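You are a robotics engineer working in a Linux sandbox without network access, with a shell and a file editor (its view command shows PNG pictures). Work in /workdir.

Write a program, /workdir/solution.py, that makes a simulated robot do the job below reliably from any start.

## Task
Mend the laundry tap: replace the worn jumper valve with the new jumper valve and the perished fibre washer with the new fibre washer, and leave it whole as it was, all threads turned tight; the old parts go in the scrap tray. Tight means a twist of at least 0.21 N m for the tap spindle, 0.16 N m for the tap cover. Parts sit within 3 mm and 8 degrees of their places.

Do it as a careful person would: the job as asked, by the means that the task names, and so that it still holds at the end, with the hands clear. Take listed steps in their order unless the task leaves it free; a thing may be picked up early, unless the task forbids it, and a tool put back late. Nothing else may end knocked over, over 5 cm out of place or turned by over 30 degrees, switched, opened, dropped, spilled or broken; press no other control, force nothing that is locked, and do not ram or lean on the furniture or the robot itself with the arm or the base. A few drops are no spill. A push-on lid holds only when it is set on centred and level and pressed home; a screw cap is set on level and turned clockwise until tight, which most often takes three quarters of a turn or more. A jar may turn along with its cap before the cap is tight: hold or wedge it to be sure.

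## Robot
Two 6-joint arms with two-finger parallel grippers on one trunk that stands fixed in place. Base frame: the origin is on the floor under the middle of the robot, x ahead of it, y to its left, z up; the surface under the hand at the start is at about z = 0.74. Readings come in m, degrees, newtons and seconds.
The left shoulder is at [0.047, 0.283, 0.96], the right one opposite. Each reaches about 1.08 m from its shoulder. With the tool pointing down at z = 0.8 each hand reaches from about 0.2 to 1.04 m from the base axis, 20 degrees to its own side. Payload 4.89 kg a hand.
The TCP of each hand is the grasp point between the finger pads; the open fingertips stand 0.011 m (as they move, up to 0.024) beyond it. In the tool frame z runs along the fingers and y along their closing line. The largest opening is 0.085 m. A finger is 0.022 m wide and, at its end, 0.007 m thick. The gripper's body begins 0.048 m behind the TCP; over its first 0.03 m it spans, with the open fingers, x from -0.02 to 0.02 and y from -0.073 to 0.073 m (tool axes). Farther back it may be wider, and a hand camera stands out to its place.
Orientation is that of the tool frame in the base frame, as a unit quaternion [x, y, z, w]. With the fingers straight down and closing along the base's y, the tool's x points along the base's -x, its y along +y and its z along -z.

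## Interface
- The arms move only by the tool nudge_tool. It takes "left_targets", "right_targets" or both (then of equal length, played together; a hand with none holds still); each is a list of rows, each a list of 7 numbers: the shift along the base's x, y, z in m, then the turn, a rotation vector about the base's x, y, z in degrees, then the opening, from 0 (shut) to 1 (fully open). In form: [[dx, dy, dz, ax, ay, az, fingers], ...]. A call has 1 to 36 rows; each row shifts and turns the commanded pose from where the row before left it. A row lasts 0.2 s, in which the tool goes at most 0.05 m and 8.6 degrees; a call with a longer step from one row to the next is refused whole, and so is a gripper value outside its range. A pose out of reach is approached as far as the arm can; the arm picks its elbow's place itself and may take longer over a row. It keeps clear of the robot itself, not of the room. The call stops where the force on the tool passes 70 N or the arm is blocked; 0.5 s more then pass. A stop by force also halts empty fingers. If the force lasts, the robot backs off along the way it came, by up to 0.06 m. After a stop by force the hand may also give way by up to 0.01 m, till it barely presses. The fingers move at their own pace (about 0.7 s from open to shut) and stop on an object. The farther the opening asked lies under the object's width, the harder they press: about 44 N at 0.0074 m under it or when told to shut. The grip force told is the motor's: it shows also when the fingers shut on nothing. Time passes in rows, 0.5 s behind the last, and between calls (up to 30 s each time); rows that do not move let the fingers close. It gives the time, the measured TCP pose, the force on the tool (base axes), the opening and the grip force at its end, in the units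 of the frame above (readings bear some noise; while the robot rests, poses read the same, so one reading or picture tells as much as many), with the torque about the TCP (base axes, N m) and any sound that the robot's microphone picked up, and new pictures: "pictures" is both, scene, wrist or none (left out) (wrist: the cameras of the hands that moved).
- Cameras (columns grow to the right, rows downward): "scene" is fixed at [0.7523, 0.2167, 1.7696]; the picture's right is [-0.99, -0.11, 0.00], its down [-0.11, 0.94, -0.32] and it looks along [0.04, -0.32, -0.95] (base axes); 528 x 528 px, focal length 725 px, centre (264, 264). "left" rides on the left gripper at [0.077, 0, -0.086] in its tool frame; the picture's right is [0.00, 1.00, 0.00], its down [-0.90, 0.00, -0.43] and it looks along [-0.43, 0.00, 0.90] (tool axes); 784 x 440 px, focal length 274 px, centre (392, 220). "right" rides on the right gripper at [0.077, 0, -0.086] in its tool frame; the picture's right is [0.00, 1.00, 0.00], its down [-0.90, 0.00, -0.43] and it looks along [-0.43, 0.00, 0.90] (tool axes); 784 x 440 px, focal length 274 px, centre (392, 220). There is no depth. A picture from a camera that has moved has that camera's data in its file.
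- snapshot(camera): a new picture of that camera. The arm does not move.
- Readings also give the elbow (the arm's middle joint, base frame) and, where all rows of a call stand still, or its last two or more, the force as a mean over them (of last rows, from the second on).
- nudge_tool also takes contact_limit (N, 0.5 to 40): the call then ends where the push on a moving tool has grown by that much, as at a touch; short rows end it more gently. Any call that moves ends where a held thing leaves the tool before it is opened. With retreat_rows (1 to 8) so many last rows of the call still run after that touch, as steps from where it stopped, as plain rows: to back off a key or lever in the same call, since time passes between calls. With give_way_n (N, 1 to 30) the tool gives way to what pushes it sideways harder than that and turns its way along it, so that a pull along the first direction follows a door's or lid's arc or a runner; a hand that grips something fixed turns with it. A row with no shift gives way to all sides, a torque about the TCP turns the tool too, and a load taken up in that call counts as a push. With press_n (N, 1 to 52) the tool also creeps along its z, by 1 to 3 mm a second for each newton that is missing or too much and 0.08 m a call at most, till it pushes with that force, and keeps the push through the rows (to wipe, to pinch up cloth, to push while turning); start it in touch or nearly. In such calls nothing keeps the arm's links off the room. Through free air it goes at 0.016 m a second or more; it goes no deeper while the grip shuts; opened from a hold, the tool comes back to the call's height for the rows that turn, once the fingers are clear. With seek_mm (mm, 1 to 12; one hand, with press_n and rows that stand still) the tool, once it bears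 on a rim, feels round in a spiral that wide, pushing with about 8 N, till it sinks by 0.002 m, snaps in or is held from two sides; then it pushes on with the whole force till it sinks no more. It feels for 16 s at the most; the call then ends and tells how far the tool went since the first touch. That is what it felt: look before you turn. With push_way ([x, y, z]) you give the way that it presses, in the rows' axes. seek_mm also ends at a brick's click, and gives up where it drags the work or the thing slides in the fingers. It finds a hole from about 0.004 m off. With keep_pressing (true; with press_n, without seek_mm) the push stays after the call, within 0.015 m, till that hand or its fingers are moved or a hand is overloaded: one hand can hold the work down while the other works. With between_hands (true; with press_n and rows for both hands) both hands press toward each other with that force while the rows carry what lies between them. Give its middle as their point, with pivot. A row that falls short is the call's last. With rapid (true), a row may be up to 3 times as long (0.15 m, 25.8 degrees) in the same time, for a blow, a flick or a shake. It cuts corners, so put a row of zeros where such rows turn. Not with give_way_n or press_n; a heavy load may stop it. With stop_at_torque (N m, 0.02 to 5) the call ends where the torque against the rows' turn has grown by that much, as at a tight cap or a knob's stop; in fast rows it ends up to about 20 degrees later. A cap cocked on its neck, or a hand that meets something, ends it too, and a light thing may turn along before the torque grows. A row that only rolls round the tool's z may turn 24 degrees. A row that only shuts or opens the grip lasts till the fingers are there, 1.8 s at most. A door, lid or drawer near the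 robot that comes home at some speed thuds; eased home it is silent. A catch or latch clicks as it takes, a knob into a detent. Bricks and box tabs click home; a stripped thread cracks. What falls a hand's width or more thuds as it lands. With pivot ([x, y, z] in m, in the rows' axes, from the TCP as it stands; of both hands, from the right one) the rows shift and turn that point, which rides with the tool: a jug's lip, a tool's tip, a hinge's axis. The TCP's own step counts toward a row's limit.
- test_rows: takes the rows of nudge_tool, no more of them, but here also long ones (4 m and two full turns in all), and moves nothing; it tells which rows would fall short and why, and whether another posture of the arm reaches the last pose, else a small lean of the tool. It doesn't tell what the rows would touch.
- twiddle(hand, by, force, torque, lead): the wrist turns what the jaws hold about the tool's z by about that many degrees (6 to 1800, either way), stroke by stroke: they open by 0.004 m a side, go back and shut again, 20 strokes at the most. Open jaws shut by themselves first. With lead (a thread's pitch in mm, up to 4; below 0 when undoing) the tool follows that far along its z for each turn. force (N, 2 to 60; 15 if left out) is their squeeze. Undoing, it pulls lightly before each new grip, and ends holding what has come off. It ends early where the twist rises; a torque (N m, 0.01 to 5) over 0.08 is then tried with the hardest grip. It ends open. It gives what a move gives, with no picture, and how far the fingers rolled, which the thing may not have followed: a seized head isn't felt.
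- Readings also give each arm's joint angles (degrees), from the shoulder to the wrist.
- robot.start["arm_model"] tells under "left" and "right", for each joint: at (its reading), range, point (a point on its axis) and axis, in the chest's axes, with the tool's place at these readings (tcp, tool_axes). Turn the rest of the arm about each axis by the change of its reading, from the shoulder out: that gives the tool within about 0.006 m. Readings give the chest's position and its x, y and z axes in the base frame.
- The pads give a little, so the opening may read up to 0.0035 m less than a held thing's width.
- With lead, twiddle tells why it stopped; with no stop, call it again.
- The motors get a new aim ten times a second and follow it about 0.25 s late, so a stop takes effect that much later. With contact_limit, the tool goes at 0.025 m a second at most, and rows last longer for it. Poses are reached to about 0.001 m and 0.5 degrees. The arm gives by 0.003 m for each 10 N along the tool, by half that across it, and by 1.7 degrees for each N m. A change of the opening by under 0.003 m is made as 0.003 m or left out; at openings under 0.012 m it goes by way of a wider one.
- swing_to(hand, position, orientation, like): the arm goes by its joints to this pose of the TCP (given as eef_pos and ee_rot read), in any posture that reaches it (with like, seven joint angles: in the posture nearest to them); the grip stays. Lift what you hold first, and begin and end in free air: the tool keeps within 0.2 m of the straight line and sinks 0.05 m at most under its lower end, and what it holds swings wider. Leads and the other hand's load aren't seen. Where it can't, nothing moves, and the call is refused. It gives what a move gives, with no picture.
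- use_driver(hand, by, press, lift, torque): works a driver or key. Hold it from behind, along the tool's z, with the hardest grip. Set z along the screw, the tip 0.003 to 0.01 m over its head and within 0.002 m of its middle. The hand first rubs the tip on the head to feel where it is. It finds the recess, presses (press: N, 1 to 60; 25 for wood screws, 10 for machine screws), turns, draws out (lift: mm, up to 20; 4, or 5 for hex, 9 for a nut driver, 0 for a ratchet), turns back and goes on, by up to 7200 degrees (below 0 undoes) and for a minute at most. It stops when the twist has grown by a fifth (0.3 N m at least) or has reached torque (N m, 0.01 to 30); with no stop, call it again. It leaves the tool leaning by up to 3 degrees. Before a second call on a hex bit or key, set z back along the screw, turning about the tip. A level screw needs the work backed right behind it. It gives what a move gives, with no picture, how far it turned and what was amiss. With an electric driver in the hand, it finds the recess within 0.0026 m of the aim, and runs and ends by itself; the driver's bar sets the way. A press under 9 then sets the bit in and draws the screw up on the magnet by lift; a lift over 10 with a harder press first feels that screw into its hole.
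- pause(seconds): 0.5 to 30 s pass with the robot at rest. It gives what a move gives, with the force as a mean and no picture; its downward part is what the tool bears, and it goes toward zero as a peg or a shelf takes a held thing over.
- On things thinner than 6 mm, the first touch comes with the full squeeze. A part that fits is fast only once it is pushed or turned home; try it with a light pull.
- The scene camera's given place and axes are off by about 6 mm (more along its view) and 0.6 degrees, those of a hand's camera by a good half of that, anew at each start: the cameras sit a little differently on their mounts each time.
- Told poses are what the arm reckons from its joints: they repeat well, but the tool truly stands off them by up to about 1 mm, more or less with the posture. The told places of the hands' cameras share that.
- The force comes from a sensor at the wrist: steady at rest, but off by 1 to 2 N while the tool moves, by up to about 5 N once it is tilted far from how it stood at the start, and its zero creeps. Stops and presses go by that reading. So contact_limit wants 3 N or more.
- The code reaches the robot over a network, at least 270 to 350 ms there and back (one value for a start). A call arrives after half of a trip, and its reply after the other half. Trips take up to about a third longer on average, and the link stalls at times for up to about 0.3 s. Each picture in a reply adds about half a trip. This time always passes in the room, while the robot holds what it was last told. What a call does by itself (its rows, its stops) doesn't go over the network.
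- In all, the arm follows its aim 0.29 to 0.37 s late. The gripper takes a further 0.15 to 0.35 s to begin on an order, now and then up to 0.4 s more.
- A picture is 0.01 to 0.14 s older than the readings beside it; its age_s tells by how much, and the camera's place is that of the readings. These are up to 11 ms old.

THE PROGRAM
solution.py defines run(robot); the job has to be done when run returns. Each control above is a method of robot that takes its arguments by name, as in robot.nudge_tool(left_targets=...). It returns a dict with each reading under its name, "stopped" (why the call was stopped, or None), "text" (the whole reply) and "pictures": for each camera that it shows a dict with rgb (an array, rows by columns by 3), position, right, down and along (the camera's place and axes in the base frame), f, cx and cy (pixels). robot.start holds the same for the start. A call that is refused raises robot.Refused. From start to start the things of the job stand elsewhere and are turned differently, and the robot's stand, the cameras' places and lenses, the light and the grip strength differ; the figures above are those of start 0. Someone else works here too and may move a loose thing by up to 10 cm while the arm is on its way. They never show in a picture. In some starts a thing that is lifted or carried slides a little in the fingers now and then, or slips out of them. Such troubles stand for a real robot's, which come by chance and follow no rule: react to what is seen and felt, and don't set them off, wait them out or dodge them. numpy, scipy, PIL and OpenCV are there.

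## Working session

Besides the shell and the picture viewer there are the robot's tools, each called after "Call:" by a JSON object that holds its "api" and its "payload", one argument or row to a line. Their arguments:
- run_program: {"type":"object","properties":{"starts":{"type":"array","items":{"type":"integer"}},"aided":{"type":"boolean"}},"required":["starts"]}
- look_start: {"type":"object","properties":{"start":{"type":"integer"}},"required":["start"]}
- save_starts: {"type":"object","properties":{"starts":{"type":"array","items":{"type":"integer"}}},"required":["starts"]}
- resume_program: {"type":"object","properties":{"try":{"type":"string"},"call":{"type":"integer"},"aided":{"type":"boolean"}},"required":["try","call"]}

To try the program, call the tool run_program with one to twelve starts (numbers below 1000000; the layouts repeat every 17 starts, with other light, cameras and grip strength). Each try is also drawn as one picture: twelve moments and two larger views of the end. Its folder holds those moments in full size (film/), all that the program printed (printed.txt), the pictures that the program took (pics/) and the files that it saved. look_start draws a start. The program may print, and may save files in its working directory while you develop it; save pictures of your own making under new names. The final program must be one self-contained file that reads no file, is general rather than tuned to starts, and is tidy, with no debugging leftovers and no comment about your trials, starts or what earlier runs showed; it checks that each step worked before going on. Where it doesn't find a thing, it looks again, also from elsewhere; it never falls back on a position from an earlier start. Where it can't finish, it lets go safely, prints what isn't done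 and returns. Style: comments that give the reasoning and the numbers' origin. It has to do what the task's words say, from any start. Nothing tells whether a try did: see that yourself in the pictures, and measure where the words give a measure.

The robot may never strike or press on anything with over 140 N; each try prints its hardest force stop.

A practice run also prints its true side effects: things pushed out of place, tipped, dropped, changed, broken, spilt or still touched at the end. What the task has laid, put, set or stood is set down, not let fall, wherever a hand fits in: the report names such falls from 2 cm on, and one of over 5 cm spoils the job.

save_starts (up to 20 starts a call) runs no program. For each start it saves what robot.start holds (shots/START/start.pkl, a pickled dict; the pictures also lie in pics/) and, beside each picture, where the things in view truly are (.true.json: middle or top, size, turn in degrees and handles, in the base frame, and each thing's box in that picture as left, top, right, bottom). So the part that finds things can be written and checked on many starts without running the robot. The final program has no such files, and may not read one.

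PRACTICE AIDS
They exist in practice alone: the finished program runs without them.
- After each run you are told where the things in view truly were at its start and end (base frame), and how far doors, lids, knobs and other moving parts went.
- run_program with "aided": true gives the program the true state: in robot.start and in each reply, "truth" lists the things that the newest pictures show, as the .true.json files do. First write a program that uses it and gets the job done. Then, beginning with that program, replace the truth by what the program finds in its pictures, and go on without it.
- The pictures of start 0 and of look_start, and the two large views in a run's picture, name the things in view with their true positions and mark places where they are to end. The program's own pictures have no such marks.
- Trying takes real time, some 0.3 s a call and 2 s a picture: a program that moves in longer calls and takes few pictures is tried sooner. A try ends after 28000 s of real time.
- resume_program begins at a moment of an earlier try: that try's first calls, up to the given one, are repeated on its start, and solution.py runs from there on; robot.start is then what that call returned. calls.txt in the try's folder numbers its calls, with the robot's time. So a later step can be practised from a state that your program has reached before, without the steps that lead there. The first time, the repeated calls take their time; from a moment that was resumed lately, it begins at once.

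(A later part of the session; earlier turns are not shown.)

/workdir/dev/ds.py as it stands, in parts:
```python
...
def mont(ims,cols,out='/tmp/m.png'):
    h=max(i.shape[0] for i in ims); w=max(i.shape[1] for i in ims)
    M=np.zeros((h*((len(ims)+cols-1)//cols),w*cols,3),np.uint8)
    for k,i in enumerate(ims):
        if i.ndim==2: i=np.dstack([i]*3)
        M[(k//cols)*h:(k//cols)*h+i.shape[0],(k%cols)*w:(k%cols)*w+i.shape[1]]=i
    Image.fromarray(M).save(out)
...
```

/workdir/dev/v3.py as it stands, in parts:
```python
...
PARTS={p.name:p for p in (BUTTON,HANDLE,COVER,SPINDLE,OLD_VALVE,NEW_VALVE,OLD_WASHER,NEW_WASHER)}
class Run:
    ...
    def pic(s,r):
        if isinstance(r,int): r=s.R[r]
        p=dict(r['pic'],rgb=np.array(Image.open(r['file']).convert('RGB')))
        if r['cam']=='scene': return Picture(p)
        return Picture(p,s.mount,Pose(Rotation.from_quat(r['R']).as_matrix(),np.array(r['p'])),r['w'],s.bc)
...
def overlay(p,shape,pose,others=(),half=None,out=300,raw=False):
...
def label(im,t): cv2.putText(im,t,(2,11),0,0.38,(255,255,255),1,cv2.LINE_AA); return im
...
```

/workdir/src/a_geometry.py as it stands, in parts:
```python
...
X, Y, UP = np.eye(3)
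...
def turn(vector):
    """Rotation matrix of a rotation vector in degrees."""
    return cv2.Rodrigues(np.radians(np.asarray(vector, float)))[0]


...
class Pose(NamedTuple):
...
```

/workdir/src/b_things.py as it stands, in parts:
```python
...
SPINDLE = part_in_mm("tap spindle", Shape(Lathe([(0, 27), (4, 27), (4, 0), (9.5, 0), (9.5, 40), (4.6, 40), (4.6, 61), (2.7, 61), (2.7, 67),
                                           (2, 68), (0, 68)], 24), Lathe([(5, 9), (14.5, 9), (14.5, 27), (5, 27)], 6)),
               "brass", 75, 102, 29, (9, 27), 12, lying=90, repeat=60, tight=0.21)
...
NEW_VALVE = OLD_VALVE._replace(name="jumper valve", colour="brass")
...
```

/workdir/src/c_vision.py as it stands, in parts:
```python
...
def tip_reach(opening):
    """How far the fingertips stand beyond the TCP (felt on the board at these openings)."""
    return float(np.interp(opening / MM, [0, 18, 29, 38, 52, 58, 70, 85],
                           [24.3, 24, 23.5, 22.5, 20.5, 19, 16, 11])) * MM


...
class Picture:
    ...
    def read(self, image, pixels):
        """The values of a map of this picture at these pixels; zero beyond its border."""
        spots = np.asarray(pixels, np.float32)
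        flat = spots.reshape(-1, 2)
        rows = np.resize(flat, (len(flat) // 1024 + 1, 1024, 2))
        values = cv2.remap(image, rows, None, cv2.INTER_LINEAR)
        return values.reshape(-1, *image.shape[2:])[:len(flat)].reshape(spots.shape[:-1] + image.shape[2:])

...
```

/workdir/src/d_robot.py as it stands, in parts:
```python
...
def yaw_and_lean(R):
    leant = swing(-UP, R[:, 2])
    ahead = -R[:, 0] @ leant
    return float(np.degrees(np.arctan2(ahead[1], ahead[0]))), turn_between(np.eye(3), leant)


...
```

```bash
cd /workdir; sed -n '/scrap perished/,$p' runs/029_start0/log.txt | uniq -f1 | cut -c1-190 | head -190
```

```text
 423.0 ===== scrap perished fibre washer
 432.4    follow [0.1 0.1] 0.6 0.40
 432.4    seen? True perished fibre washer [1197.69 0.50 4959.38 0.47] at [0.1 0.3 79.7] tilt 0 yaw -2 ERR [0.4 0.2 -0.2] true tilt 0
 432.4 found perished fibre washer at [0.1 0.3 80.7] tilt 0 yaw 0 ERR [0.4 0.2 0.8] true tilt 0 cpu 0.5
 442.0 tray [-226.8 -131.8 -0.0] 76 [0.5 0.1 -10.4]
 442.0 plan grip [0.1 0.3 98.7] yaw -0 lean [0 0] pitch 0 open 54 place [-215.2 -134.6 26.5] yaw 30 lean [0 0] cpu 0.3
 447.0    drift 0.0
 449.4    feel False [0.4 0.4 99.5] yaw 0 F [-0.6 -0.1 -0.2] Tz 0.01 w 54.4
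 453.8    closed [0.4 0.3 98.7] yaw -0 F [-0.2 -0.3 0.4] Tz 0.00 w 37.7
 456.1    feel False [0.5 0.4 125.4] yaw -0 F [-0.4 0.0 -0.2] Tz -0.02 w 37.7
 461.6    feel True [-215.8 -134.9 26.7] yaw 30 F [0.1 -0.2 1.5] Tz 0.01 w 37.7
 473.4    seen? True perished fibre washer [754.44 0.85 3400.93 0.43] at [-216.1 -135.1 1.7] tilt 0 yaw 32 ERR [0.2 -0.2 -1.2] true tilt 0
 473.4 found perished fibre washer at [-216.1 -135.1 4.0] tilt 0 yaw 0 ERR [0.2 -0.2 1.1] true tilt 0 cpu 0.2
 482.1 tray [-226.7 -131.7 -0.0] 76 [0.6 0.2 -10.4]
 482.1 ===== fit jumper valve
 490.9    seen? True jumper valve [526.46 0.57 1252.10 0.65] at [-120.7 -127.7 -0.4] tilt 0 yaw -2 ERR [0.7 0.1 0.2] true tilt 0
 490.9 found jumper valve at [-120.6 -127.8 -0.0] tilt 0 yaw 0 ERR [0.7 0.1 0.6] true tilt 0 cpu 1.2
 490.9 plan grip [-124.6 -127.8 30.6] yaw -0 lean [-0 -12] pitch -12 open 22 place [-79.8 -99.2 30.6] yaw -45 lean [-8 -8] cpu 3.6
 499.7    drift 0.0
 506.6    feel False [-124.3 -127.7 31.2] yaw 0 F [0.3 -0.7 0.5] Tz 0.02 w 22.1
 508.2    closed [-124.3 -127.7 31.2] yaw 0 F [0.0 -0.5 0.2] Tz -0.01 w 6.5
 510.5    feel False [-125.3 -127.5 56.6] yaw 0 F [-0.8 -0.4 -0.4] Tz -0.01 w 6.5
 515.8    feel True [-79.7 -98.6 31.2] yaw -45 F [-0.2 0.2 1.1] Tz -0.01 w 6.5
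 527.9    seen? True jumper valve [609.64 0.54 1674.62 0.72] at [-76.9 -100.9 -0.4] tilt 1 yaw -45 ERR [0.6 -0.1 0.2] true tilt 0
 527.9    seen? True jumper valve [608.36 0.55 1654.09 0.71] at [-76.8 -100.8 -0.8] tilt 1 yaw 0 ERR [0.6 -0.0 -0.2] true tilt 0
 527.9 found jumper valve at [-76.8 -100.9 -0.0] tilt 0 yaw -0 ERR [0.6 -0.0 0.6] true tilt 0 cpu 1.5
 533.4    drift 0.0
 537.3    feel False [-76.2 -100.6 44.3] yaw -0 F [-0.5 -0.1 0.6] Tz 0.01 w 22.8
 540.9    closed [-76.2 -100.9 45.2] yaw 0 F [-0.5 -0.2 1.2] Tz -0.01 w 6.1
 543.2    feel False [-76.5 -100.7 70.5] yaw 0 F [-0.7 0.0 0.9] Tz -0.02 w 6.1
 545.9    drift 0.9
 545.9    drift 0.0
 549.0    feel True [0.1 0.0 110.9] yaw -1 F [0.2 0.2 1.2] Tz 0.01 w 6.1
 562.2    follow [0.2 0.1] 0.7 0.39
 562.2    seen? True jumper valve [473.56 0.36 1769.41 0.81] at [-0.8 0.1 66.0] tilt 1 yaw 3 ERR [0.6 0.8 0.6] true tilt 0
 562.2 found jumper valve at [-0.8 -0.2 66.0] tilt 0 yaw 0 ERR [0.6 0.7 0.6] true tilt 0 cpu 2.3
 562.2 ===== fit fibre washer
 573.7    seen? True fibre washer [1124.98 0.70 3609.93 0.95] at [-264.8 50.4 9.1] tilt 0 yaw -180 ERR [0.5 0.3 0.2] true tilt 0
 573.7 found fibre washer at [-264.9 50.4 10.0] tilt 0 yaw -0 ERR [0.5 0.3 1.1] true tilt 0 cpu 0.9
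 578.7    drift 0.0
 584.3    feel False [-264.7 50.8 28.3] yaw 0 F [-0.1 0.3 1.0] Tz 0.01 w 54.4
 589.8    closed [-264.2 50.7 28.6] yaw 0 F [-0.5 0.4 0.5] Tz 0.00 w 37.7
 592.1    feel False [-264.4 50.5 53.1] yaw 0 F [0.0 -0.6 0.2] Tz -0.01 w 37.7
 598.8    drift 0.9
 598.8    drift 0.0
 602.0    feel True [-0.5 -0.7 101.3] yaw -1 F [0.2 -0.2 1.2] Tz 0.00 w 37.7
 611.6    sent {'press_n': 8, 'seek_mm': 3} it sank and bears again, or is held from two side [0.3 0.0 99.4] yaw -2 F [0.8 0.5 0.7] Tz 0.00 w 37.7 ['the right tool went since the first touch
 613.0    feel True [0.3 0.0 99.4] yaw -2 F [0.2 0.3 0.4] Tz 0.00 w 37.7
 624.4    follow [0.3 0.0] 0.7 0.39
 624.4    seen? True fibre washer [1228.38 0.56 4815.33 0.87] at [-0.1 -0.1 80.3] tilt 1 yaw -1 ERR [0.3 -0.2 0.4] true tilt 0
 624.4 found fibre washer at [-0.1 -0.1 80.7] tilt 0 yaw 0 ERR [0.3 -0.2 0.8] true tilt 0 cpu 1.5
 624.4 ===== fit tap spindle
 635.3    seen? True tap spindle [1363.74 0.52 6063.09 0.90] at [-272.4 -27.8 -0.3] tilt 0 yaw 150 ERR [-0.1 -0.1 0.3] true tilt 0
 635.3 found tap spindle at [-272.4 -28.0 -0.0] tilt 0 yaw 150 ERR [-0.1 -0.1 0.6] true tilt 0 cpu 0.2
 644.9    follow [0.3 -0.2] 0.7 0.39
 644.9    seen? True jumper valve [467.30 0.42 1669.64 0.85] at [-0.8 -0.3 65.7] tilt 0 yaw -1 ERR [0.7 0.4 0.3] true tilt 0
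 644.9 found jumper valve at [-0.7 -0.4 66.0] tilt 0 yaw 0 ERR [0.7 0.4 0.6] true tilt 0 cpu 0.5
 649.9    drift 0.0
 654.7    feel False [-272.4 -27.8 35.4] yaw 0 F [-0.5 -0.6 -0.3] Tz 0.01 w 45.2
 656.8    closed [-272.4 -27.9 35.3] yaw 0 F [-0.3 -0.5 -0.2] Tz 0.01 w 28.6
 659.0    feel False [-272.3 -27.9 60.4] yaw 0 F [-0.7 -0.3 -1.3] Tz -0.02 w 28.6
 663.5    drift 0.8
 663.5    drift 0.0
 666.8    feel True [-0.2 0.2 116.4] yaw 150 F [0.3 0.2 -0.1] Tz 0.02 w 28.6
 671.0    closed [-0.2 0.2 116.5] yaw 150 F [0.0 0.1 -0.1] Tz 0.00 w 28.6
 674.5    stroke False [-0.4 -0.1 115.1] yaw -150 F [-1.5 -0.4 6.2] Tz 0.03 w 28.6
 682.9    closed [-0.1 0.2 115.4] yaw 150 F [-3.7 -1.0 0.7] Tz 0.00 w 28.6
 686.4    stroke False [-0.2 -0.3 114.2] yaw -150 F [-3.8 -3.3 2.9] Tz 0.03 w 28.6
 695.8    closed [0.1 0.1 114.6] yaw 150 F [0.1 1.0 -0.1] Tz 0.00 w 28.6
 699.3    stroke False [0.1 0.2 113.5] yaw -150 F [0.2 0.0 2.6] Tz 0.03 w 28.6
 706.3    closed [-0.2 0.1 113.8] yaw 150 F [0.8 1.0 0.0] Tz 0.00 w 28.6
 710.2    stroke False [0.1 -0.2 112.4] yaw -151 F [-1.7 1.4 3.2] Tz 0.03 w 28.6
 717.0    closed [0.0 -0.2 112.7] yaw 149 F [1.3 0.5 0.6] Tz -0.04 w 28.6
 722.2    stroke True [-0.2 0.3 111.5] yaw -94 F [-0.4 -0.3 1.9] Tz -0.44 w 28.6
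 724.4 tight [-0.2 0.3 111.5] yaw -95 F [-0.3 -0.2 0.6] Tz 0.43 w 28.6
 735.4    follow [0.3 -0.3] 0.6 0.41
 735.4    seen? True tap spindle [1624.29 0.48 6671.50 0.82] at [0.2 0.3 74.9] tilt 0 yaw 55 ERR [0.4 0.0 0.5] true tilt 0
 735.4 found tap spindle at [0.1 0.1 75.0] tilt 0 yaw 55 ERR [0.4 0.0 0.6] true tilt 0 cpu 0.6
 735.4 ===== fit tap cover
 744.8    seen? True tap cover [3390.14 0.52 18057.72 0.64] at [-203.1 -23.9 0.0] tilt 0 yaw -2 ERR [0.2 -0.1 0.6] true tilt 0
 744.8 found tap cover at [-203.2 -24.0 -0.0] tilt 0 yaw -0 ERR [0.2 -0.1 0.6] true tilt 0 cpu 0.3
 748.9    drift 0.0
 752.5    feel False [-202.7 -23.4 35.9] yaw -0 F [-0.3 0.0 0.5] Tz 0.01 w 68.0
 758.0    closed [-202.7 -23.6 35.0] yaw -0 F [-0.4 -0.1 0.1] Tz 0.00 w 52.0
 760.3    feel False [-202.8 -23.8 59.9] yaw -0 F [-0.4 0.3 -0.5] Tz 0.00 w 52.0
 765.4    drift 0.0
 771.1    feel True [0.2 -0.1 107.3] yaw 150 F [-0.4 -0.1 0.6] Tz 0.02 w 52.0
 776.1    closed [0.4 -0.2 107.5] yaw 150 F [-0.3 0.3 3.4] Tz 0.00 w 52.0
 779.6    stroke False [0.1 0.2 106.4] yaw -150 F [-2.0 0.2 8.1] Tz 0.05 w 52.0
 790.7    closed [-0.2 0.1 107.0] yaw 150 F [-0.2 -0.3 -0.1] Tz -0.01 w 52.0
 794.2    stroke False [-0.2 0.0 105.7] yaw -150 F [-0.3 0.3 2.8] Tz 0.04 w 52.0
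 804.9    closed [0.3 -0.2 106.5] yaw 150 F [3.1 1.4 0.0] Tz 0.01 w 52.0
 808.4    stroke False [0.3 0.2 105.1] yaw -150 F [3.2 3.1 3.3] Tz 0.04 w 52.0
 817.5    closed [-0.1 0.2 105.2] yaw 150 F [-0.3 -0.1 0.2] Tz 0.00 w 52.0
 821.4    stroke False [-0.2 0.0 103.8] yaw -150 F [-0.2 -0.2 3.7] Tz 0.04 w 52.0
 829.0    closed [0.1 0.0 104.2] yaw 150 F [-0.5 -0.3 2.6] Tz 0.00 w 52.0
 834.3    stroke True [-0.2 0.1 103.4] yaw -77 F [-0.5 0.1 1.5] Tz -0.22 w 52.0
 845.1 tight [-0.1 0.0 103.3] yaw -91 F [-0.2 -0.2 0.7] Tz 0.62 w 52.0
 856.0    follow [0.2 -0.2] 0.7 0.37
 856.0    seen? True tap cover [3195.81 0.50 19116.56 0.80] at [0.2 0.1 66.1] tilt 0 yaw -95 ERR [0.5 -0.1 0.7] true tilt 0
 856.0 found tap cover at [0.2 -0.1 66.0] tilt 0 yaw -0 ERR [0.5 -0.2 0.6] true tilt 0 cpu 0.8
 856.0 ===== fit cross handle
 865.5    seen? True cross handle [1776.70 0.38 6819.87 0.85] at [-149.6 42.4 -1.6] tilt 1 yaw 0 ERR [-0.1 0.3 -1.0] true tilt 0
 865.5 found cross handle at [-149.5 42.5 -0.0] tilt 0 yaw 0 ERR [-0.1 0.4 0.6] true tilt 0 cpu 0.4
 869.9    drift inf
Setback: the cross handle is no longer where it was
 869.9 recover [-149.1 42.8 47.0] yaw 0 F [-0.2 0.4 0.8] Tz 0.00 w 74.1
 874.4    feel False [-149.3 42.4 77.1] yaw 0 F [0.1 -0.4 -0.1] Tz -0.01 w 84.7
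 887.5    seen? False cross handle [1786.60 0.02 6903.49 0.00] at [-149.4 42.1 -0.3] tilt 1 yaw 0 ERR [60.1 78.0 0.3] true tilt 0
 887.5    seen? False cross handle [1516.92 0.03 5255.35 0.00] at [-155.2 21.6 18.6] tilt 91 yaw -126 ERR [46.0 63.4 9.0] true tilt 0
 918.6 stock tray ('[0.593 -0.200 0.750]', 76) leaflet ('[0.908 -0.276 0.741]', -6) cpu 2.3
 918.6    seen? False cross handle [1606.74 0.10 1772.93 0.90] at [95.4 -193.5 71.3] tilt 77 yaw -8 ERR [304.0 -167.3 64.2] true tilt 0
 918.6    seen? False cross handle [1435.33 0.06 2567.89 0.98] at [-26.1 -198.1 141.4] tilt 89 yaw 1 ERR [183.8 -172.2 132.1] true tilt 0
 918.6    seen? True cross handle [1332.72 0.38 2952.29 0.98] at [-211.5 -36.4 -0.5] tilt 7 yaw 77 ERR [-0.9 -0.3 -0.0] true tilt 0
 918.6    seen? False cross handle [424.95 0.13 984.39 0.79] at [30.5 13.8 32.8] tilt 6 yaw -111 ERR [239.5 48.7 33.4] true tilt 0
 918.6 search cross handle True cpu 45.2
 957.1    seen? True cross handle [1779.98 0.39 6807.31 0.85] at [-209.4 -35.5 -1.4] tilt 1 yaw 77 ERR [0.1 0.3 -0.8] true tilt 0
 957.1 found cross handle at [-209.2 -35.6 -0.0] tilt 0 yaw 77 ERR [0.2 0.3 0.6] true tilt 0 cpu 64.5
 970.3    drift 0.0
 976.3    feel False [-209.2 -35.9 20.6] yaw 77 F [0.0 0.2 0.4] Tz 0.02 w 74.1
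 978.6    closed [-209.0 -36.0 20.7] yaw 77 F [-0.3 0.3 0.5] Tz 0.02 w 58.1
 980.8    feel False [-208.9 -36.0 45.6] yaw 77 F [0.1 0.1 -0.8] Tz -0.01 w 58.1
 987.6    drift 0.8
 987.6    drift 2.4
 991.1    feel True [-0.3 0.0 136.5] yaw -1 F [0.1 0.3 0.9] Tz 0.01 w 58.1
1002.4    follow [0.4 -0.7] 0.4 0.41
1002.4    seen? True cross handle [2110.87 0.40 9020.26 0.98] at [0.5 0.2 115.6] tilt 0 yaw -2 ERR [-0.1 0.0 0.2] true tilt 0
1002.4 found cross handle at [0.5 0.1 116.0] tilt 0 yaw -2 ERR [-0.1 0.0 0.6] true tilt 0 cpu 14.7
1002.4 ===== fit tap button
1025.3    seen? True tap button [357.44 0.65 1152.05 0.74] at [-126.9 -29.3 -1.7] tilt 1 yaw 0 ERR [0.3 0.6 -1.1] true tilt 0
1025.3 found tap button at [-127.0 -29.2 -0.0] tilt 0 yaw 0 ERR [0.3 0.6 0.6] true tilt 0 cpu 0.2
1029.3    drift 1.0
1031.9    feel False [-127.5 -29.3 25.8] yaw -0 F [0.0 0.2 0.9] Tz 0.00 w 34.0
1036.7    closed [-127.7 -29.2 25.5] yaw -0 F [-0.2 0.0 0.5] Tz 0.00 w 18.0
1039.0    feel False [-127.3 -29.1 50.6] yaw -0 F [0.0 -0.1 -0.5] Tz -0.01 w 18.0
1045.1    drift 0.0
1045.1    drift 2.4
1047.6    feel True [-0.4 0.6 162.4] yaw -1 F [-0.1 -0.5 1.0] Tz 0.01 w 18.0
1052.7    sent {'press_n': 8, 'seek_mm': 3} it sank and bears again, or is held from two side [-0.9 -0.4 162.5] yaw -1 F [0.7 0.5 1.4] Tz 0.00 w 18.0 ['the right tool went since the first to
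1054.0    feel True [-0.9 -0.3 162.5] yaw -1 F [0.1 0.1 1.0] Tz 0.00 w 18.0
1060.7    feel True [0.4 -0.7 173.1] yaw -0 F [0.6 0.4 1.6] Tz 0.01 w 0.0
1060.7 button top 0.8987
1064.6    sent {'press_n': 48}  [0.3 0.1 171.4] yaw 0 F [-3.9 -2.3 48.6] Tz 0.00 w 0.0 ['heard: snap']
1074.2    closed [-1.0 -0.3 161.3] yaw -1 F [0.0 0.5 0.4] Tz -0.01 w 18.0
1083.1    feel True [0.4 -0.3 172.1] yaw -0 F [-0.8 0.2 1.3] Tz 0.02 w 0.0
1083.1 button top 0.8977
1087.0    sent {'press_n': 48}  [0.3 -0.2 171.4] yaw -0 F [-7.5 -2.9 48.2] Tz 0.02 w 0.0 []
1091.9    feel True [-0.7 -0.3 171.9] yaw 0 F [0.2 0.1 1.1] Tz 0.00 w 0.0
1091.9 button top 0.8975
1100.9    follow [0.4 -0.9] 0.4 0.42
1100.9    seen? True tap button [444.23 0.50 2301.04 0.96] at [0.5 -0.2 135.2] tilt 5 yaw -0 ERR [0.5 0.1 -0.3] true tilt 0
1100.9 found tap button at [0.2 0.3 136.0] tilt 0 yaw 0 ERR [0.6 0.1 0.6] true tilt 0 cpu 0.6
1100.9 ===== scrap worn jumper valve
1111.6    seen? True worn jumper valve [549.64 0.52 1716.73 0.91] at [-256.1 -125.0 2.7] tilt 0 yaw -5 ERR [0.3 -0.1 -0.7] true tilt 0
1111.6 found worn jumper valve at [-256.0 -124.9 4.0] tilt 0 yaw 0 ERR [0.3 -0.0 0.6] true tilt 0 cpu 0.3
1120.2 tray [-226.6 -131.6 -0.0] 76 [0.8 0.2 -10.4]
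1120.2 ===== scrap perished fibre washer
1128.8    seen? False perished fibre washer [730.59 0.89 2990.06 0.21] at [-216.1 -134.9 1.1] tilt 1 yaw 0 ERR [0.2 0.0 -1.8] true tilt 0
1128.8    seen? False perished fibre washer [730.60 0.89 2990.12 0.21] at [-216.1 -134.9 1.1] tilt 0 yaw 0 ERR [0.2 0.0 -1.8] true tilt 0
1150.9 stock tray ('[0.593 -0.198 0.750]', 76) leaflet ('[0.906 -0.274 0.741]', -6) cpu 2.7
1150.9    seen? False perished fibre washer [262.15 0.09 181.54 1.00] at [-150.2 217.8 94.4] tilt 69 yaw 171 ERR [64.8 353.0 90.5] true tilt 0
1150.9    seen? True perished fibre washer [451.41 0.41 180.33 0.92] at [215.7 198.8 84.4] tilt 87 yaw 123 ERR [431.3 335.0 80.1] true tilt 0
1150.9    seen? False perished fibre washer [604.94 0.47 851.79 0.20] at [162.1 -26.4 1.7] tilt 15 yaw -58 ERR [378.6 108.1 -1.3] true tilt 0
1150.9    seen? False perished fibre washer [1057.14 0.32 1155.92 0.64] at [-130.7 94.6 158.9] tilt 75 yaw 82 ERR [85.7 230.9 154.8] true tilt 0
1150.9 search perished fibre washer True cpu 3.1
1165.7    seen? False perished fibre washer [555.36 0.11 386.51 0.70] at [218.6 202.7 81.4] tilt 89 yaw 134 ERR [434.1 338.8 77.0] true tilt 0
1165.7    seen? True perished fibre washer [547.44 0.42 284.88 0.90] at [200.7 185.8 97.9] tilt 46 yaw 90 ERR [417.0 321.8 94.5] true tilt 0
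1165.7 found perished fibre washer at [200.7 185.8 97.9] tilt 46 yaw 90 ERR [417.0 321.8 94.5] true tilt 0 cpu 8.0
1175.7 tray [-226.6 -131.8 -0.0] 76 [0.8 0.1 -10.4]
Setback: no way was found to take the perished fibre washer and set it down
1175.7 recover [-216.7 -147.9 110.3] yaw 120 F [0.5 0.1 0.3] Tz 0.00 w 85.3
1209.7    feel False [-216.9 -147.7 140.1] yaw 120 F [-0.6 0.0 0.7] Tz -0.01 w 85.3
1222.8    seen? True perished fibre washer [548.83 0.40 289.45 0.89] at [202.3 185.5 95.0] tilt 46 yaw 90 ERR [418.6 321.4 91.6] true tilt 0
1222.8 found perished fibre washer at [202.3 185.5 95.0] tilt 46 yaw 90 ERR [418.6 321.4 91.6] true tilt 0 cpu 0.4
1232.2 tray [-226.6 -131.6 -0.0] 76 [0.7 0.3 -10.4]
Setback: no way was found to take the perished fibre washer and set it down
1232.2 recover [-216.8 -148.7 109.3] yaw 120 F [-0.4 0.3 0.1] Tz 0.00 w 85.3
1266.2    feel False [-216.9 -148.7 139.4] yaw 120 F [-0.3 -0.2 0.5] Tz -0.03 w 85.3
1279.5    seen? True perished fibre washer [547.15 0.41 292.15 0.86] at [203.2 185.2 95.2] tilt 46 yaw 90 ERR [419.5 321.2 91.9] true tilt 0
1279.5 found perished fibre washer at [203.2 185.2 95.2] tilt 46 yaw 90 ERR [419.5 321.2 91.9] true tilt 0 cpu 0.3
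1288.8 tray [-226.5 -131.6 -0.0] 76 [0.8 0.3 -10.4]
Setback: no way was found to take the perished fibre washer and set it down
1288.8 recover [-216.7 -149.0 110.4] yaw 120 F [0.0 -0.1 0.2] Tz -0.01 w 85.3
1322.9    feel False [-216.9 -149.2 139.6] yaw 120 F [0.2 -0.2 -0.4] Tz -0.01 w 85.3
1336.2    seen? True perished fibre washer [548.57 0.41 293.83 0.88] at [204.1 183.7 97.9] tilt 46 yaw 90 ERR [420.5 319.7 94.6] true tilt 0
1336.2 found perished fibre washer at [204.1 183.7 97.9] tilt 46 yaw 90 ERR [420.5 319.7 94.6] true tilt 0 cpu 0.4
1345.5 tray [-226.5 -131.6 -0.0] 76 [0.8 0.3 -10.4]
Setback: no way was found to take the perished fibre washer and set it down
1345.5 recover [-216.0 -148.9 110.6] yaw 120 F [-0.3 -0.4 -0.8] Tz 0.00 w 85.3
1379.6    feel False [-216.2 -148.6 139.9] yaw 120 F [-0.3 -0.1 -0.7] Tz -0.02 w 85.3
```

```bash
cd /workdir; sed -n '/fit jumper/,$p' runs/029_start3/log.txt | cut -c1-190 | head -42; echo; sed -n '/fit jumper/,$p' runs/029_start15/log.txt | cut -c1-190 | head -50; echo; grep "jumper valve" runs/029_start9/log.txt | grep -v worn | cut -c1-190
```

```text
 544.4 ===== fit jumper valve
 553.6    seen? True jumper valve [593.25 0.61 1586.71 0.78] at [-169.9 -32.2 -0.2] tilt 0 yaw 1 ERR [-0.2 -0.6 -0.3] true tilt 0
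 553.6    seen? True jumper valve [593.25 0.61 1586.71 0.78] at [-169.9 -32.2 -0.2] tilt 0 yaw 1 ERR [-0.2 -0.6 -0.3] true tilt 0
 553.6 found jumper valve at [-169.8 -32.1 -0.0] tilt 0 yaw -0 ERR [-0.2 -0.5 -0.1] true tilt 0 cpu 1.4
 558.9    drift 0.0
 561.7    feel False [-169.2 -32.1 45.3] yaw 0 F [0.4 0.5 0.5] Tz -0.01 w 22.8
 566.8    closed [-170.4 -31.8 44.5] yaw 0 F [0.4 0.4 -0.1] Tz 0.00 w 6.4
 569.2    feel False [-170.2 -31.9 69.6] yaw 0 F [0.1 0.6 -0.7] Tz -0.03 w 6.4
 574.4    drift 5.9
Setback: the jumper valve has slid in the fingers
 574.4 recover [-0.2 -0.3 135.2] yaw -0 F [0.2 0.9 -0.1] Tz 0.00 w 6.4
 579.9    feel True [-118.9 -39.0 44.4] yaw 0 F [0.4 0.4 0.7] Tz -0.02 w 6.4
 587.2    feel False [-119.2 -38.9 101.5] yaw 0 F [0.1 0.2 -0.6] Tz -0.03 w 34.8
 601.4    seen? True jumper valve [592.15 0.62 1580.65 0.78] at [-118.6 -39.3 -0.6] tilt 0 yaw 1 ERR [0.1 -0.6 -0.7] true tilt 0
 601.4 found jumper valve at [-118.5 -39.2 -0.0] tilt 0 yaw 0 ERR [0.1 -0.6 -0.1] true tilt 0 cpu 0.2
 605.5    drift 0.0
 608.3    feel False [-118.5 -38.7 44.7] yaw 0 F [0.1 0.4 0.0] Tz 0.00 w 22.8
 613.6    closed [-118.6 -39.0 44.9] yaw -0 F [0.2 0.5 -0.1] Tz -0.02 w 6.4
 616.0    feel False [-118.6 -38.9 70.1] yaw -0 F [0.4 0.3 -0.5] Tz -0.03 w 6.4
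 622.0    drift 6.9
Setback: the jumper valve has slid in the fingers
 622.0 recover [0.3 0.2 136.5] yaw -0 F [-0.2 0.3 -0.5] Tz -0.01 w 6.4
 627.4    feel True [-119.5 -39.3 44.6] yaw 0 F [0.2 0.4 0.3] Tz -0.01 w 6.4
 634.5    feel False [-119.8 -39.4 101.4] yaw 0 F [0.2 0.5 -0.5] Tz -0.02 w 34.8
 648.4    seen? True jumper valve [611.11 0.60 1583.69 0.76] at [-119.5 -39.8 -0.5] tilt 0 yaw 6 ERR [0.1 -1.1 -0.6] true tilt 0
 648.4 found jumper valve at [-119.5 -39.7 -0.0] tilt 0 yaw 0 ERR [0.1 -1.1 -0.1] true tilt 0 cpu 0.2
 652.4    drift 0.0
 655.2    feel False [-120.2 -39.7 44.8] yaw -0 F [0.2 0.3 0.3] Tz -0.01 w 22.0
 660.3    closed [-119.4 -40.4 44.2] yaw 0 F [0.6 0.5 0.2] Tz -0.05 w 6.4
 662.6    feel False [-119.3 -40.4 69.3] yaw 0 F [0.6 0.5 -0.7] Tz -0.01 w 6.4
 668.8    drift 6.0
Setback: the jumper valve has slid in the fingers
 668.8 recover [-0.2 -0.6 135.7] yaw -0 F [0.9 0.5 -0.3] Tz -0.01 w 6.4
 674.5    feel True [-119.2 -38.7 43.9] yaw 0 F [0.7 0.6 0.5] Tz 0.00 w 6.4
 681.6    feel False [-119.5 -38.8 100.6] yaw 0 F [0.6 0.3 -0.5] Tz -0.03 w 34.8
 695.8    seen? True jumper valve [610.56 0.60 1580.69 0.76] at [-119.1 -39.1 -0.6] tilt 1 yaw 6 ERR [-0.5 -0.3 -0.7] true tilt 0
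 695.8 found jumper valve at [-119.1 -39.0 -0.0] tilt 0 yaw 0 ERR [-0.5 -0.4 -0.1] true tilt 0 cpu 0.2
 699.9    drift 0.0
 702.7    feel False [-118.1 -39.7 44.1] yaw -0 F [0.3 0.7 0.3] Tz 0.00 w 22.4
 707.8    closed [-119.8 -39.3 44.1] yaw 0 F [0.5 0.2 -0.3] Tz 0.00 w 6.4
 710.1    feel False [-119.3 -39.0 69.5] yaw 0 F [0.5 0.4 -0.9] Tz -0.02 w 6.4
 716.7    drift 5.9

 564.4 ===== fit jumper valve
 574.0    seen? True jumper valve [558.05 0.51 1550.41 0.82] at [-324.8 7.3 -3.2] tilt 53 yaw 168 ERR [0.8 -0.3 0.4] true tilt 54
 574.0    seen? True jumper valve [558.05 0.51 1550.41 0.82] at [-324.8 7.3 -3.2] tilt 53 yaw 168 ERR [0.8 -0.3 0.4] true tilt 54
 574.0 found jumper valve at [-324.8 7.3 -3.2] tilt 53 yaw 168 ERR [0.8 -0.3 0.4] true tilt 54 cpu 1.1
 574.0 plan grip [-339.3 6.9 25.2] yaw 2 lean [-0 7] pitch 60 open 22 place [-189.0 75.0 28.6] yaw 0 lean [0 60] cpu 14.7
 594.4    drift 0.0
 601.0    feel False [-339.1 6.8 25.3] yaw 1 F [-0.2 -0.7 0.7] Tz 0.02 w 22.5
 602.8    closed [-339.2 6.8 25.4] yaw 1 F [-0.2 -0.4 0.8] Tz 0.02 w 6.1
 605.2    feel False [-339.8 6.8 50.2] yaw 1 F [-0.4 -0.4 -0.8] Tz -0.03 w 6.1
 611.8    feel True [-188.8 75.3 27.8] yaw 0 F [-0.3 -1.0 -1.0] Tz -0.11 w 6.1
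 623.8    seen? True jumper valve [581.59 0.57 1382.53 0.86] at [-202.7 75.1 -1.0] tilt 0 yaw 172 ERR [1.2 -1.0 -0.2] true tilt 0
 623.8    seen? True jumper valve [562.46 0.59 1381.95 0.85] at [-202.7 75.2 -1.0] tilt 0 yaw -3 ERR [1.2 -1.0 -0.2] true tilt 0
 623.8 found jumper valve at [-202.7 75.2 -0.0] tilt 0 yaw 0 ERR [1.2 -1.0 0.8] true tilt 0 cpu 1.1
 628.9    drift 0.0
 635.4    feel False [-202.9 75.4 44.4] yaw -0 F [0.2 -0.2 0.5] Tz 0.02 w 22.9
 637.2    closed [-202.8 75.4 44.5] yaw -0 F [0.2 -0.2 0.2] Tz 0.02 w 6.1
 639.5    feel False [-202.7 75.7 69.8] yaw -0 F [-0.2 -0.5 0.6] Tz 0.00 w 6.1
 642.7    drift 6.1
Setback: the jumper valve has slid in the fingers
 642.7 recover [0.1 -0.0 135.9] yaw -0 F [0.9 -1.2 0.0] Tz 0.00 w 6.1
 648.3    feel True [-41.6 -102.5 44.4] yaw 0 F [0.9 -0.1 1.6] Tz 0.01 w 6.1
 656.0    feel False [-41.7 -102.5 101.8] yaw 0 F [0.7 -1.1 -0.4] Tz -0.01 w 34.9
 670.4    seen? True jumper valve [504.25 0.61 1151.08 0.78] at [-41.3 -102.0 -1.1] tilt 0 yaw -2 ERR [0.5 -1.2 -0.3] true tilt 0
 670.4 found jumper valve at [-41.2 -102.0 -0.0] tilt 0 yaw 0 ERR [0.7 -1.2 0.8] true tilt 0 cpu 0.3
 674.4    drift 0.0
 678.7    feel False [-40.6 -102.1 44.9] yaw 0 F [0.5 -0.4 0.8] Tz 0.01 w 22.5
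 684.0    closed [-41.3 -101.6 44.9] yaw -0 F [-0.3 -0.8 0.0] Tz 0.00 w 6.1
 686.5    feel False [-40.8 -102.2 69.0] yaw -0 F [-0.1 0.0 0.1] Tz -0.01 w 6.1
 691.6    drift 6.1
Setback: the jumper valve has slid in the fingers
 691.6 recover [0.0 0.2 135.5] yaw -0 F [0.6 -0.6 0.9] Tz 0.00 w 6.1
 697.0    feel True [-40.6 -101.9 44.7] yaw -0 F [0.2 0.2 0.7] Tz 0.01 w 6.1
 704.3    feel False [-40.8 -102.0 101.9] yaw -0 F [0.8 0.0 0.3] Tz 0.01 w 34.9
 718.5    seen? True jumper valve [503.77 0.61 1159.33 0.82] at [-40.4 -101.9 -1.2] tilt 1 yaw 1 ERR [1.3 -1.1 -0.4] true tilt 0
 718.5 found jumper valve at [-40.4 -102.0 -0.0] tilt 0 yaw 0 ERR [1.6 -1.2 0.8] true tilt 0 cpu 0.2
 722.5    drift 0.0
 726.6    feel False [-40.2 -102.1 45.3] yaw -0 F [0.8 -0.1 1.2] Tz -0.01 w 22.5
 729.7    closed [-40.5 -102.0 44.3] yaw 0 F [0.9 -0.2 1.7] Tz 0.01 w 6.1
 732.0    feel False [-40.6 -102.2 69.5] yaw 0 F [0.5 -0.5 -0.7] Tz 0.00 w 6.1
 738.4    drift 7.2
Setback: the jumper valve has slid in the fingers
 738.4 recover [0.1 0.9 136.0] yaw -0 F [-0.1 -0.3 -0.2] Tz 0.00 w 6.1
 744.1    feel True [-41.7 -102.6 44.6] yaw 0 F [0.9 -0.8 0.8] Tz 0.03 w 6.1
 751.4    feel False [-40.8 -103.1 101.5] yaw 0 F [0.4 0.0 0.5] Tz 0.02 w 34.9
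 765.6    seen? True jumper valve [522.15 0.60 1158.00 0.80] at [-42.0 -102.2 -0.9] tilt 0 yaw 6 ERR [0.9 -1.5 -0.1] true tilt 0
 765.6 found jumper valve at [-42.0 -102.3 -0.0] tilt 0 yaw 0 ERR [0.9 -1.5 0.8] true tilt 0 cpu 0.3
 769.7    drift 0.0
 776.1    feel False [-41.9 -102.7 44.7] yaw 0 F [0.5 -0.4 -0.1] Tz 0.01 w 22.5
 780.3    closed [-41.5 -102.6 43.8] yaw -0 F [0.5 -0.5 0.5] Tz -0.01 w 6.1
 782.6    feel False [-42.2 -102.4 68.8] yaw -0 F [0.4 -0.2 -0.8] Tz -0.03 w 6.1

  59.1    seen? True jumper valve [417.35 0.35 750.03 0.90] at [-217.7 -28.6 15.7] tilt 88 yaw 136 ERR [-103.2 172.3 19.3] true tilt 101
  59.1    seen? False jumper valve [421.54 0.26 680.94 1.00] at [-227.4 -139.4 11.5] tilt 85 yaw 99 ERR [-94.6 79.5 15.9] true tilt 101
  59.1    seen? False jumper valve [289.94 0.20 745.69 1.00] at [-299.9 -129.9 22.9] tilt 142 yaw 150 ERR [-157.6 66.0 11.5] true tilt 101
  59.1    seen? False jumper valve [460.35 0.15 907.85 0.74] at [-374.5 18.8 103.5] tilt 143 yaw -30 ERR [-252.4 222.8 92.1] true tilt 101
  59.1 search jumper valve True cpu 5.0
 526.9 ===== fit jumper valve
 536.3    seen? False jumper valve [455.88 0.24 1395.86 0.94] at [-216.7 -28.0 11.9] tilt 87 yaw -118 ERR [-102.1 172.2 15.8] true tilt 101
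 536.3    seen? False jumper valve [404.21 0.26 1758.88 1.00] at [-228.0 -30.3 24.0] tilt 155 yaw 60 ERR [-100.1 164.6 10.6] true tilt 101
 559.9    seen? False jumper valve [375.31 0.33 646.27 0.93] at [-305.7 -25.4 11.2] tilt 75 yaw 7 ERR [-155.8 175.3 18.7] true tilt 101
 559.9    seen? False jumper valve [465.68 0.22 818.51 1.00] at [-224.7 -133.8 15.2] tilt 53 yaw 111 ERR [-96.1 80.9 28.9] true tilt 101
 559.9    seen? False jumper valve [358.61 0.31 625.13 0.92] at [-218.2 -25.8 10.0] tilt 73 yaw 178 ERR [-103.0 175.2 18.0] true tilt 101
 559.9    seen? False jumper valve [174.44 0.54 126.37 0.02] at [-262.8 -110.8 -1.1] tilt 1 yaw 1 ERR [-130.1 90.4 19.8] true tilt 101
 559.9 search jumper valve False cpu 4.3
 588.7    seen? False jumper valve [428.67 0.25 1109.74 0.87] at [-248.3 -40.1 63.6] tilt 152 yaw 60 ERR [-117.7 152.6 50.6] true tilt 101
 588.7    seen? False jumper valve [484.19 0.20 1141.59 0.95] at [-297.5 -37.6 57.6] tilt 112 yaw -174 ERR [-148.3 164.2 53.9] true tilt 101
 588.7    seen? False jumper valve [285.01 0.28 673.86 1.00] at [-218.4 -129.8 11.5] tilt 100 yaw 7 ERR [-103.6 70.8 11.2] true tilt 101
 588.7    seen? False jumper valve [326.33 0.28 579.67 1.00] at [-305.8 -130.7 4.2] tilt 82 yaw -3 ERR [-155.5 70.7 9.5] true tilt 101
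 588.7 search jumper valve False cpu 4.7
 617.4    seen? False jumper valve [154.96 0.54 100.60 0.03] at [-262.8 -110.7 -1.9] tilt 1 yaw 0 ERR [-130.6 90.5 19.0] true tilt 101
 617.4    seen? True jumper valve [264.44 0.37 501.97 0.92] at [-217.9 -25.0 5.5] tilt 88 yaw 129 ERR [-103.4 176.0 8.9] true tilt 101
 617.4    seen? False jumper valve [449.79 0.27 765.10 0.98] at [-219.2 -129.6 18.7] tilt 87 yaw -174 ERR [-104.7 71.7 22.7] true tilt 101
 617.4    seen? False jumper valve [396.44 0.23 996.63 0.70] at [-256.7 -48.6 55.5] tilt 166 yaw 60 ERR [-124.0 147.9 41.0] true tilt 101
 617.4 search jumper valve True cpu 4.4
 633.0    seen? False jumper valve [224.64 0.17 861.83 0.79] at [-217.7 -24.7 1.6] tilt 85 yaw 161 ERR [-103.1 176.3 6.1] true tilt 101
 633.0    seen? False jumper valve [392.88 0.23 1768.39 1.00] at [-227.8 -30.3 24.5] tilt 153 yaw 58 ERR [-99.0 163.4 11.3] true tilt 101
```

```bash
cd /workdir; cat > /tmp/a.py <<'E'
exec(open('/workdir/dev/v3.py').read())
ims=[]
for d in ('029_start0','029_start3','029_start15'):
    r=Run(d); n=0
    for i,q in enumerate(r.R):
        if q['tag']=='fit':
            part=PARTS[q['part']]; p=r.pic(i)
            if part is NEW_VALVE and n: continue
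            n+=part is NEW_VALVE
            held=Pose(turn(yaw_and_lean(p.tool.R)[0]*UP+30*UP*(part is SPINDLE)),p.tool.p-(part.tips+tip_reach(part.width))*UP)
            ims+= [label(overlay(p,part.shape,held,raw=True),d+' '+part.name),overlay(p,part.shape,held)]
mont(ims,6)
E
python /tmp/a.py
```

```text
(no output)
```

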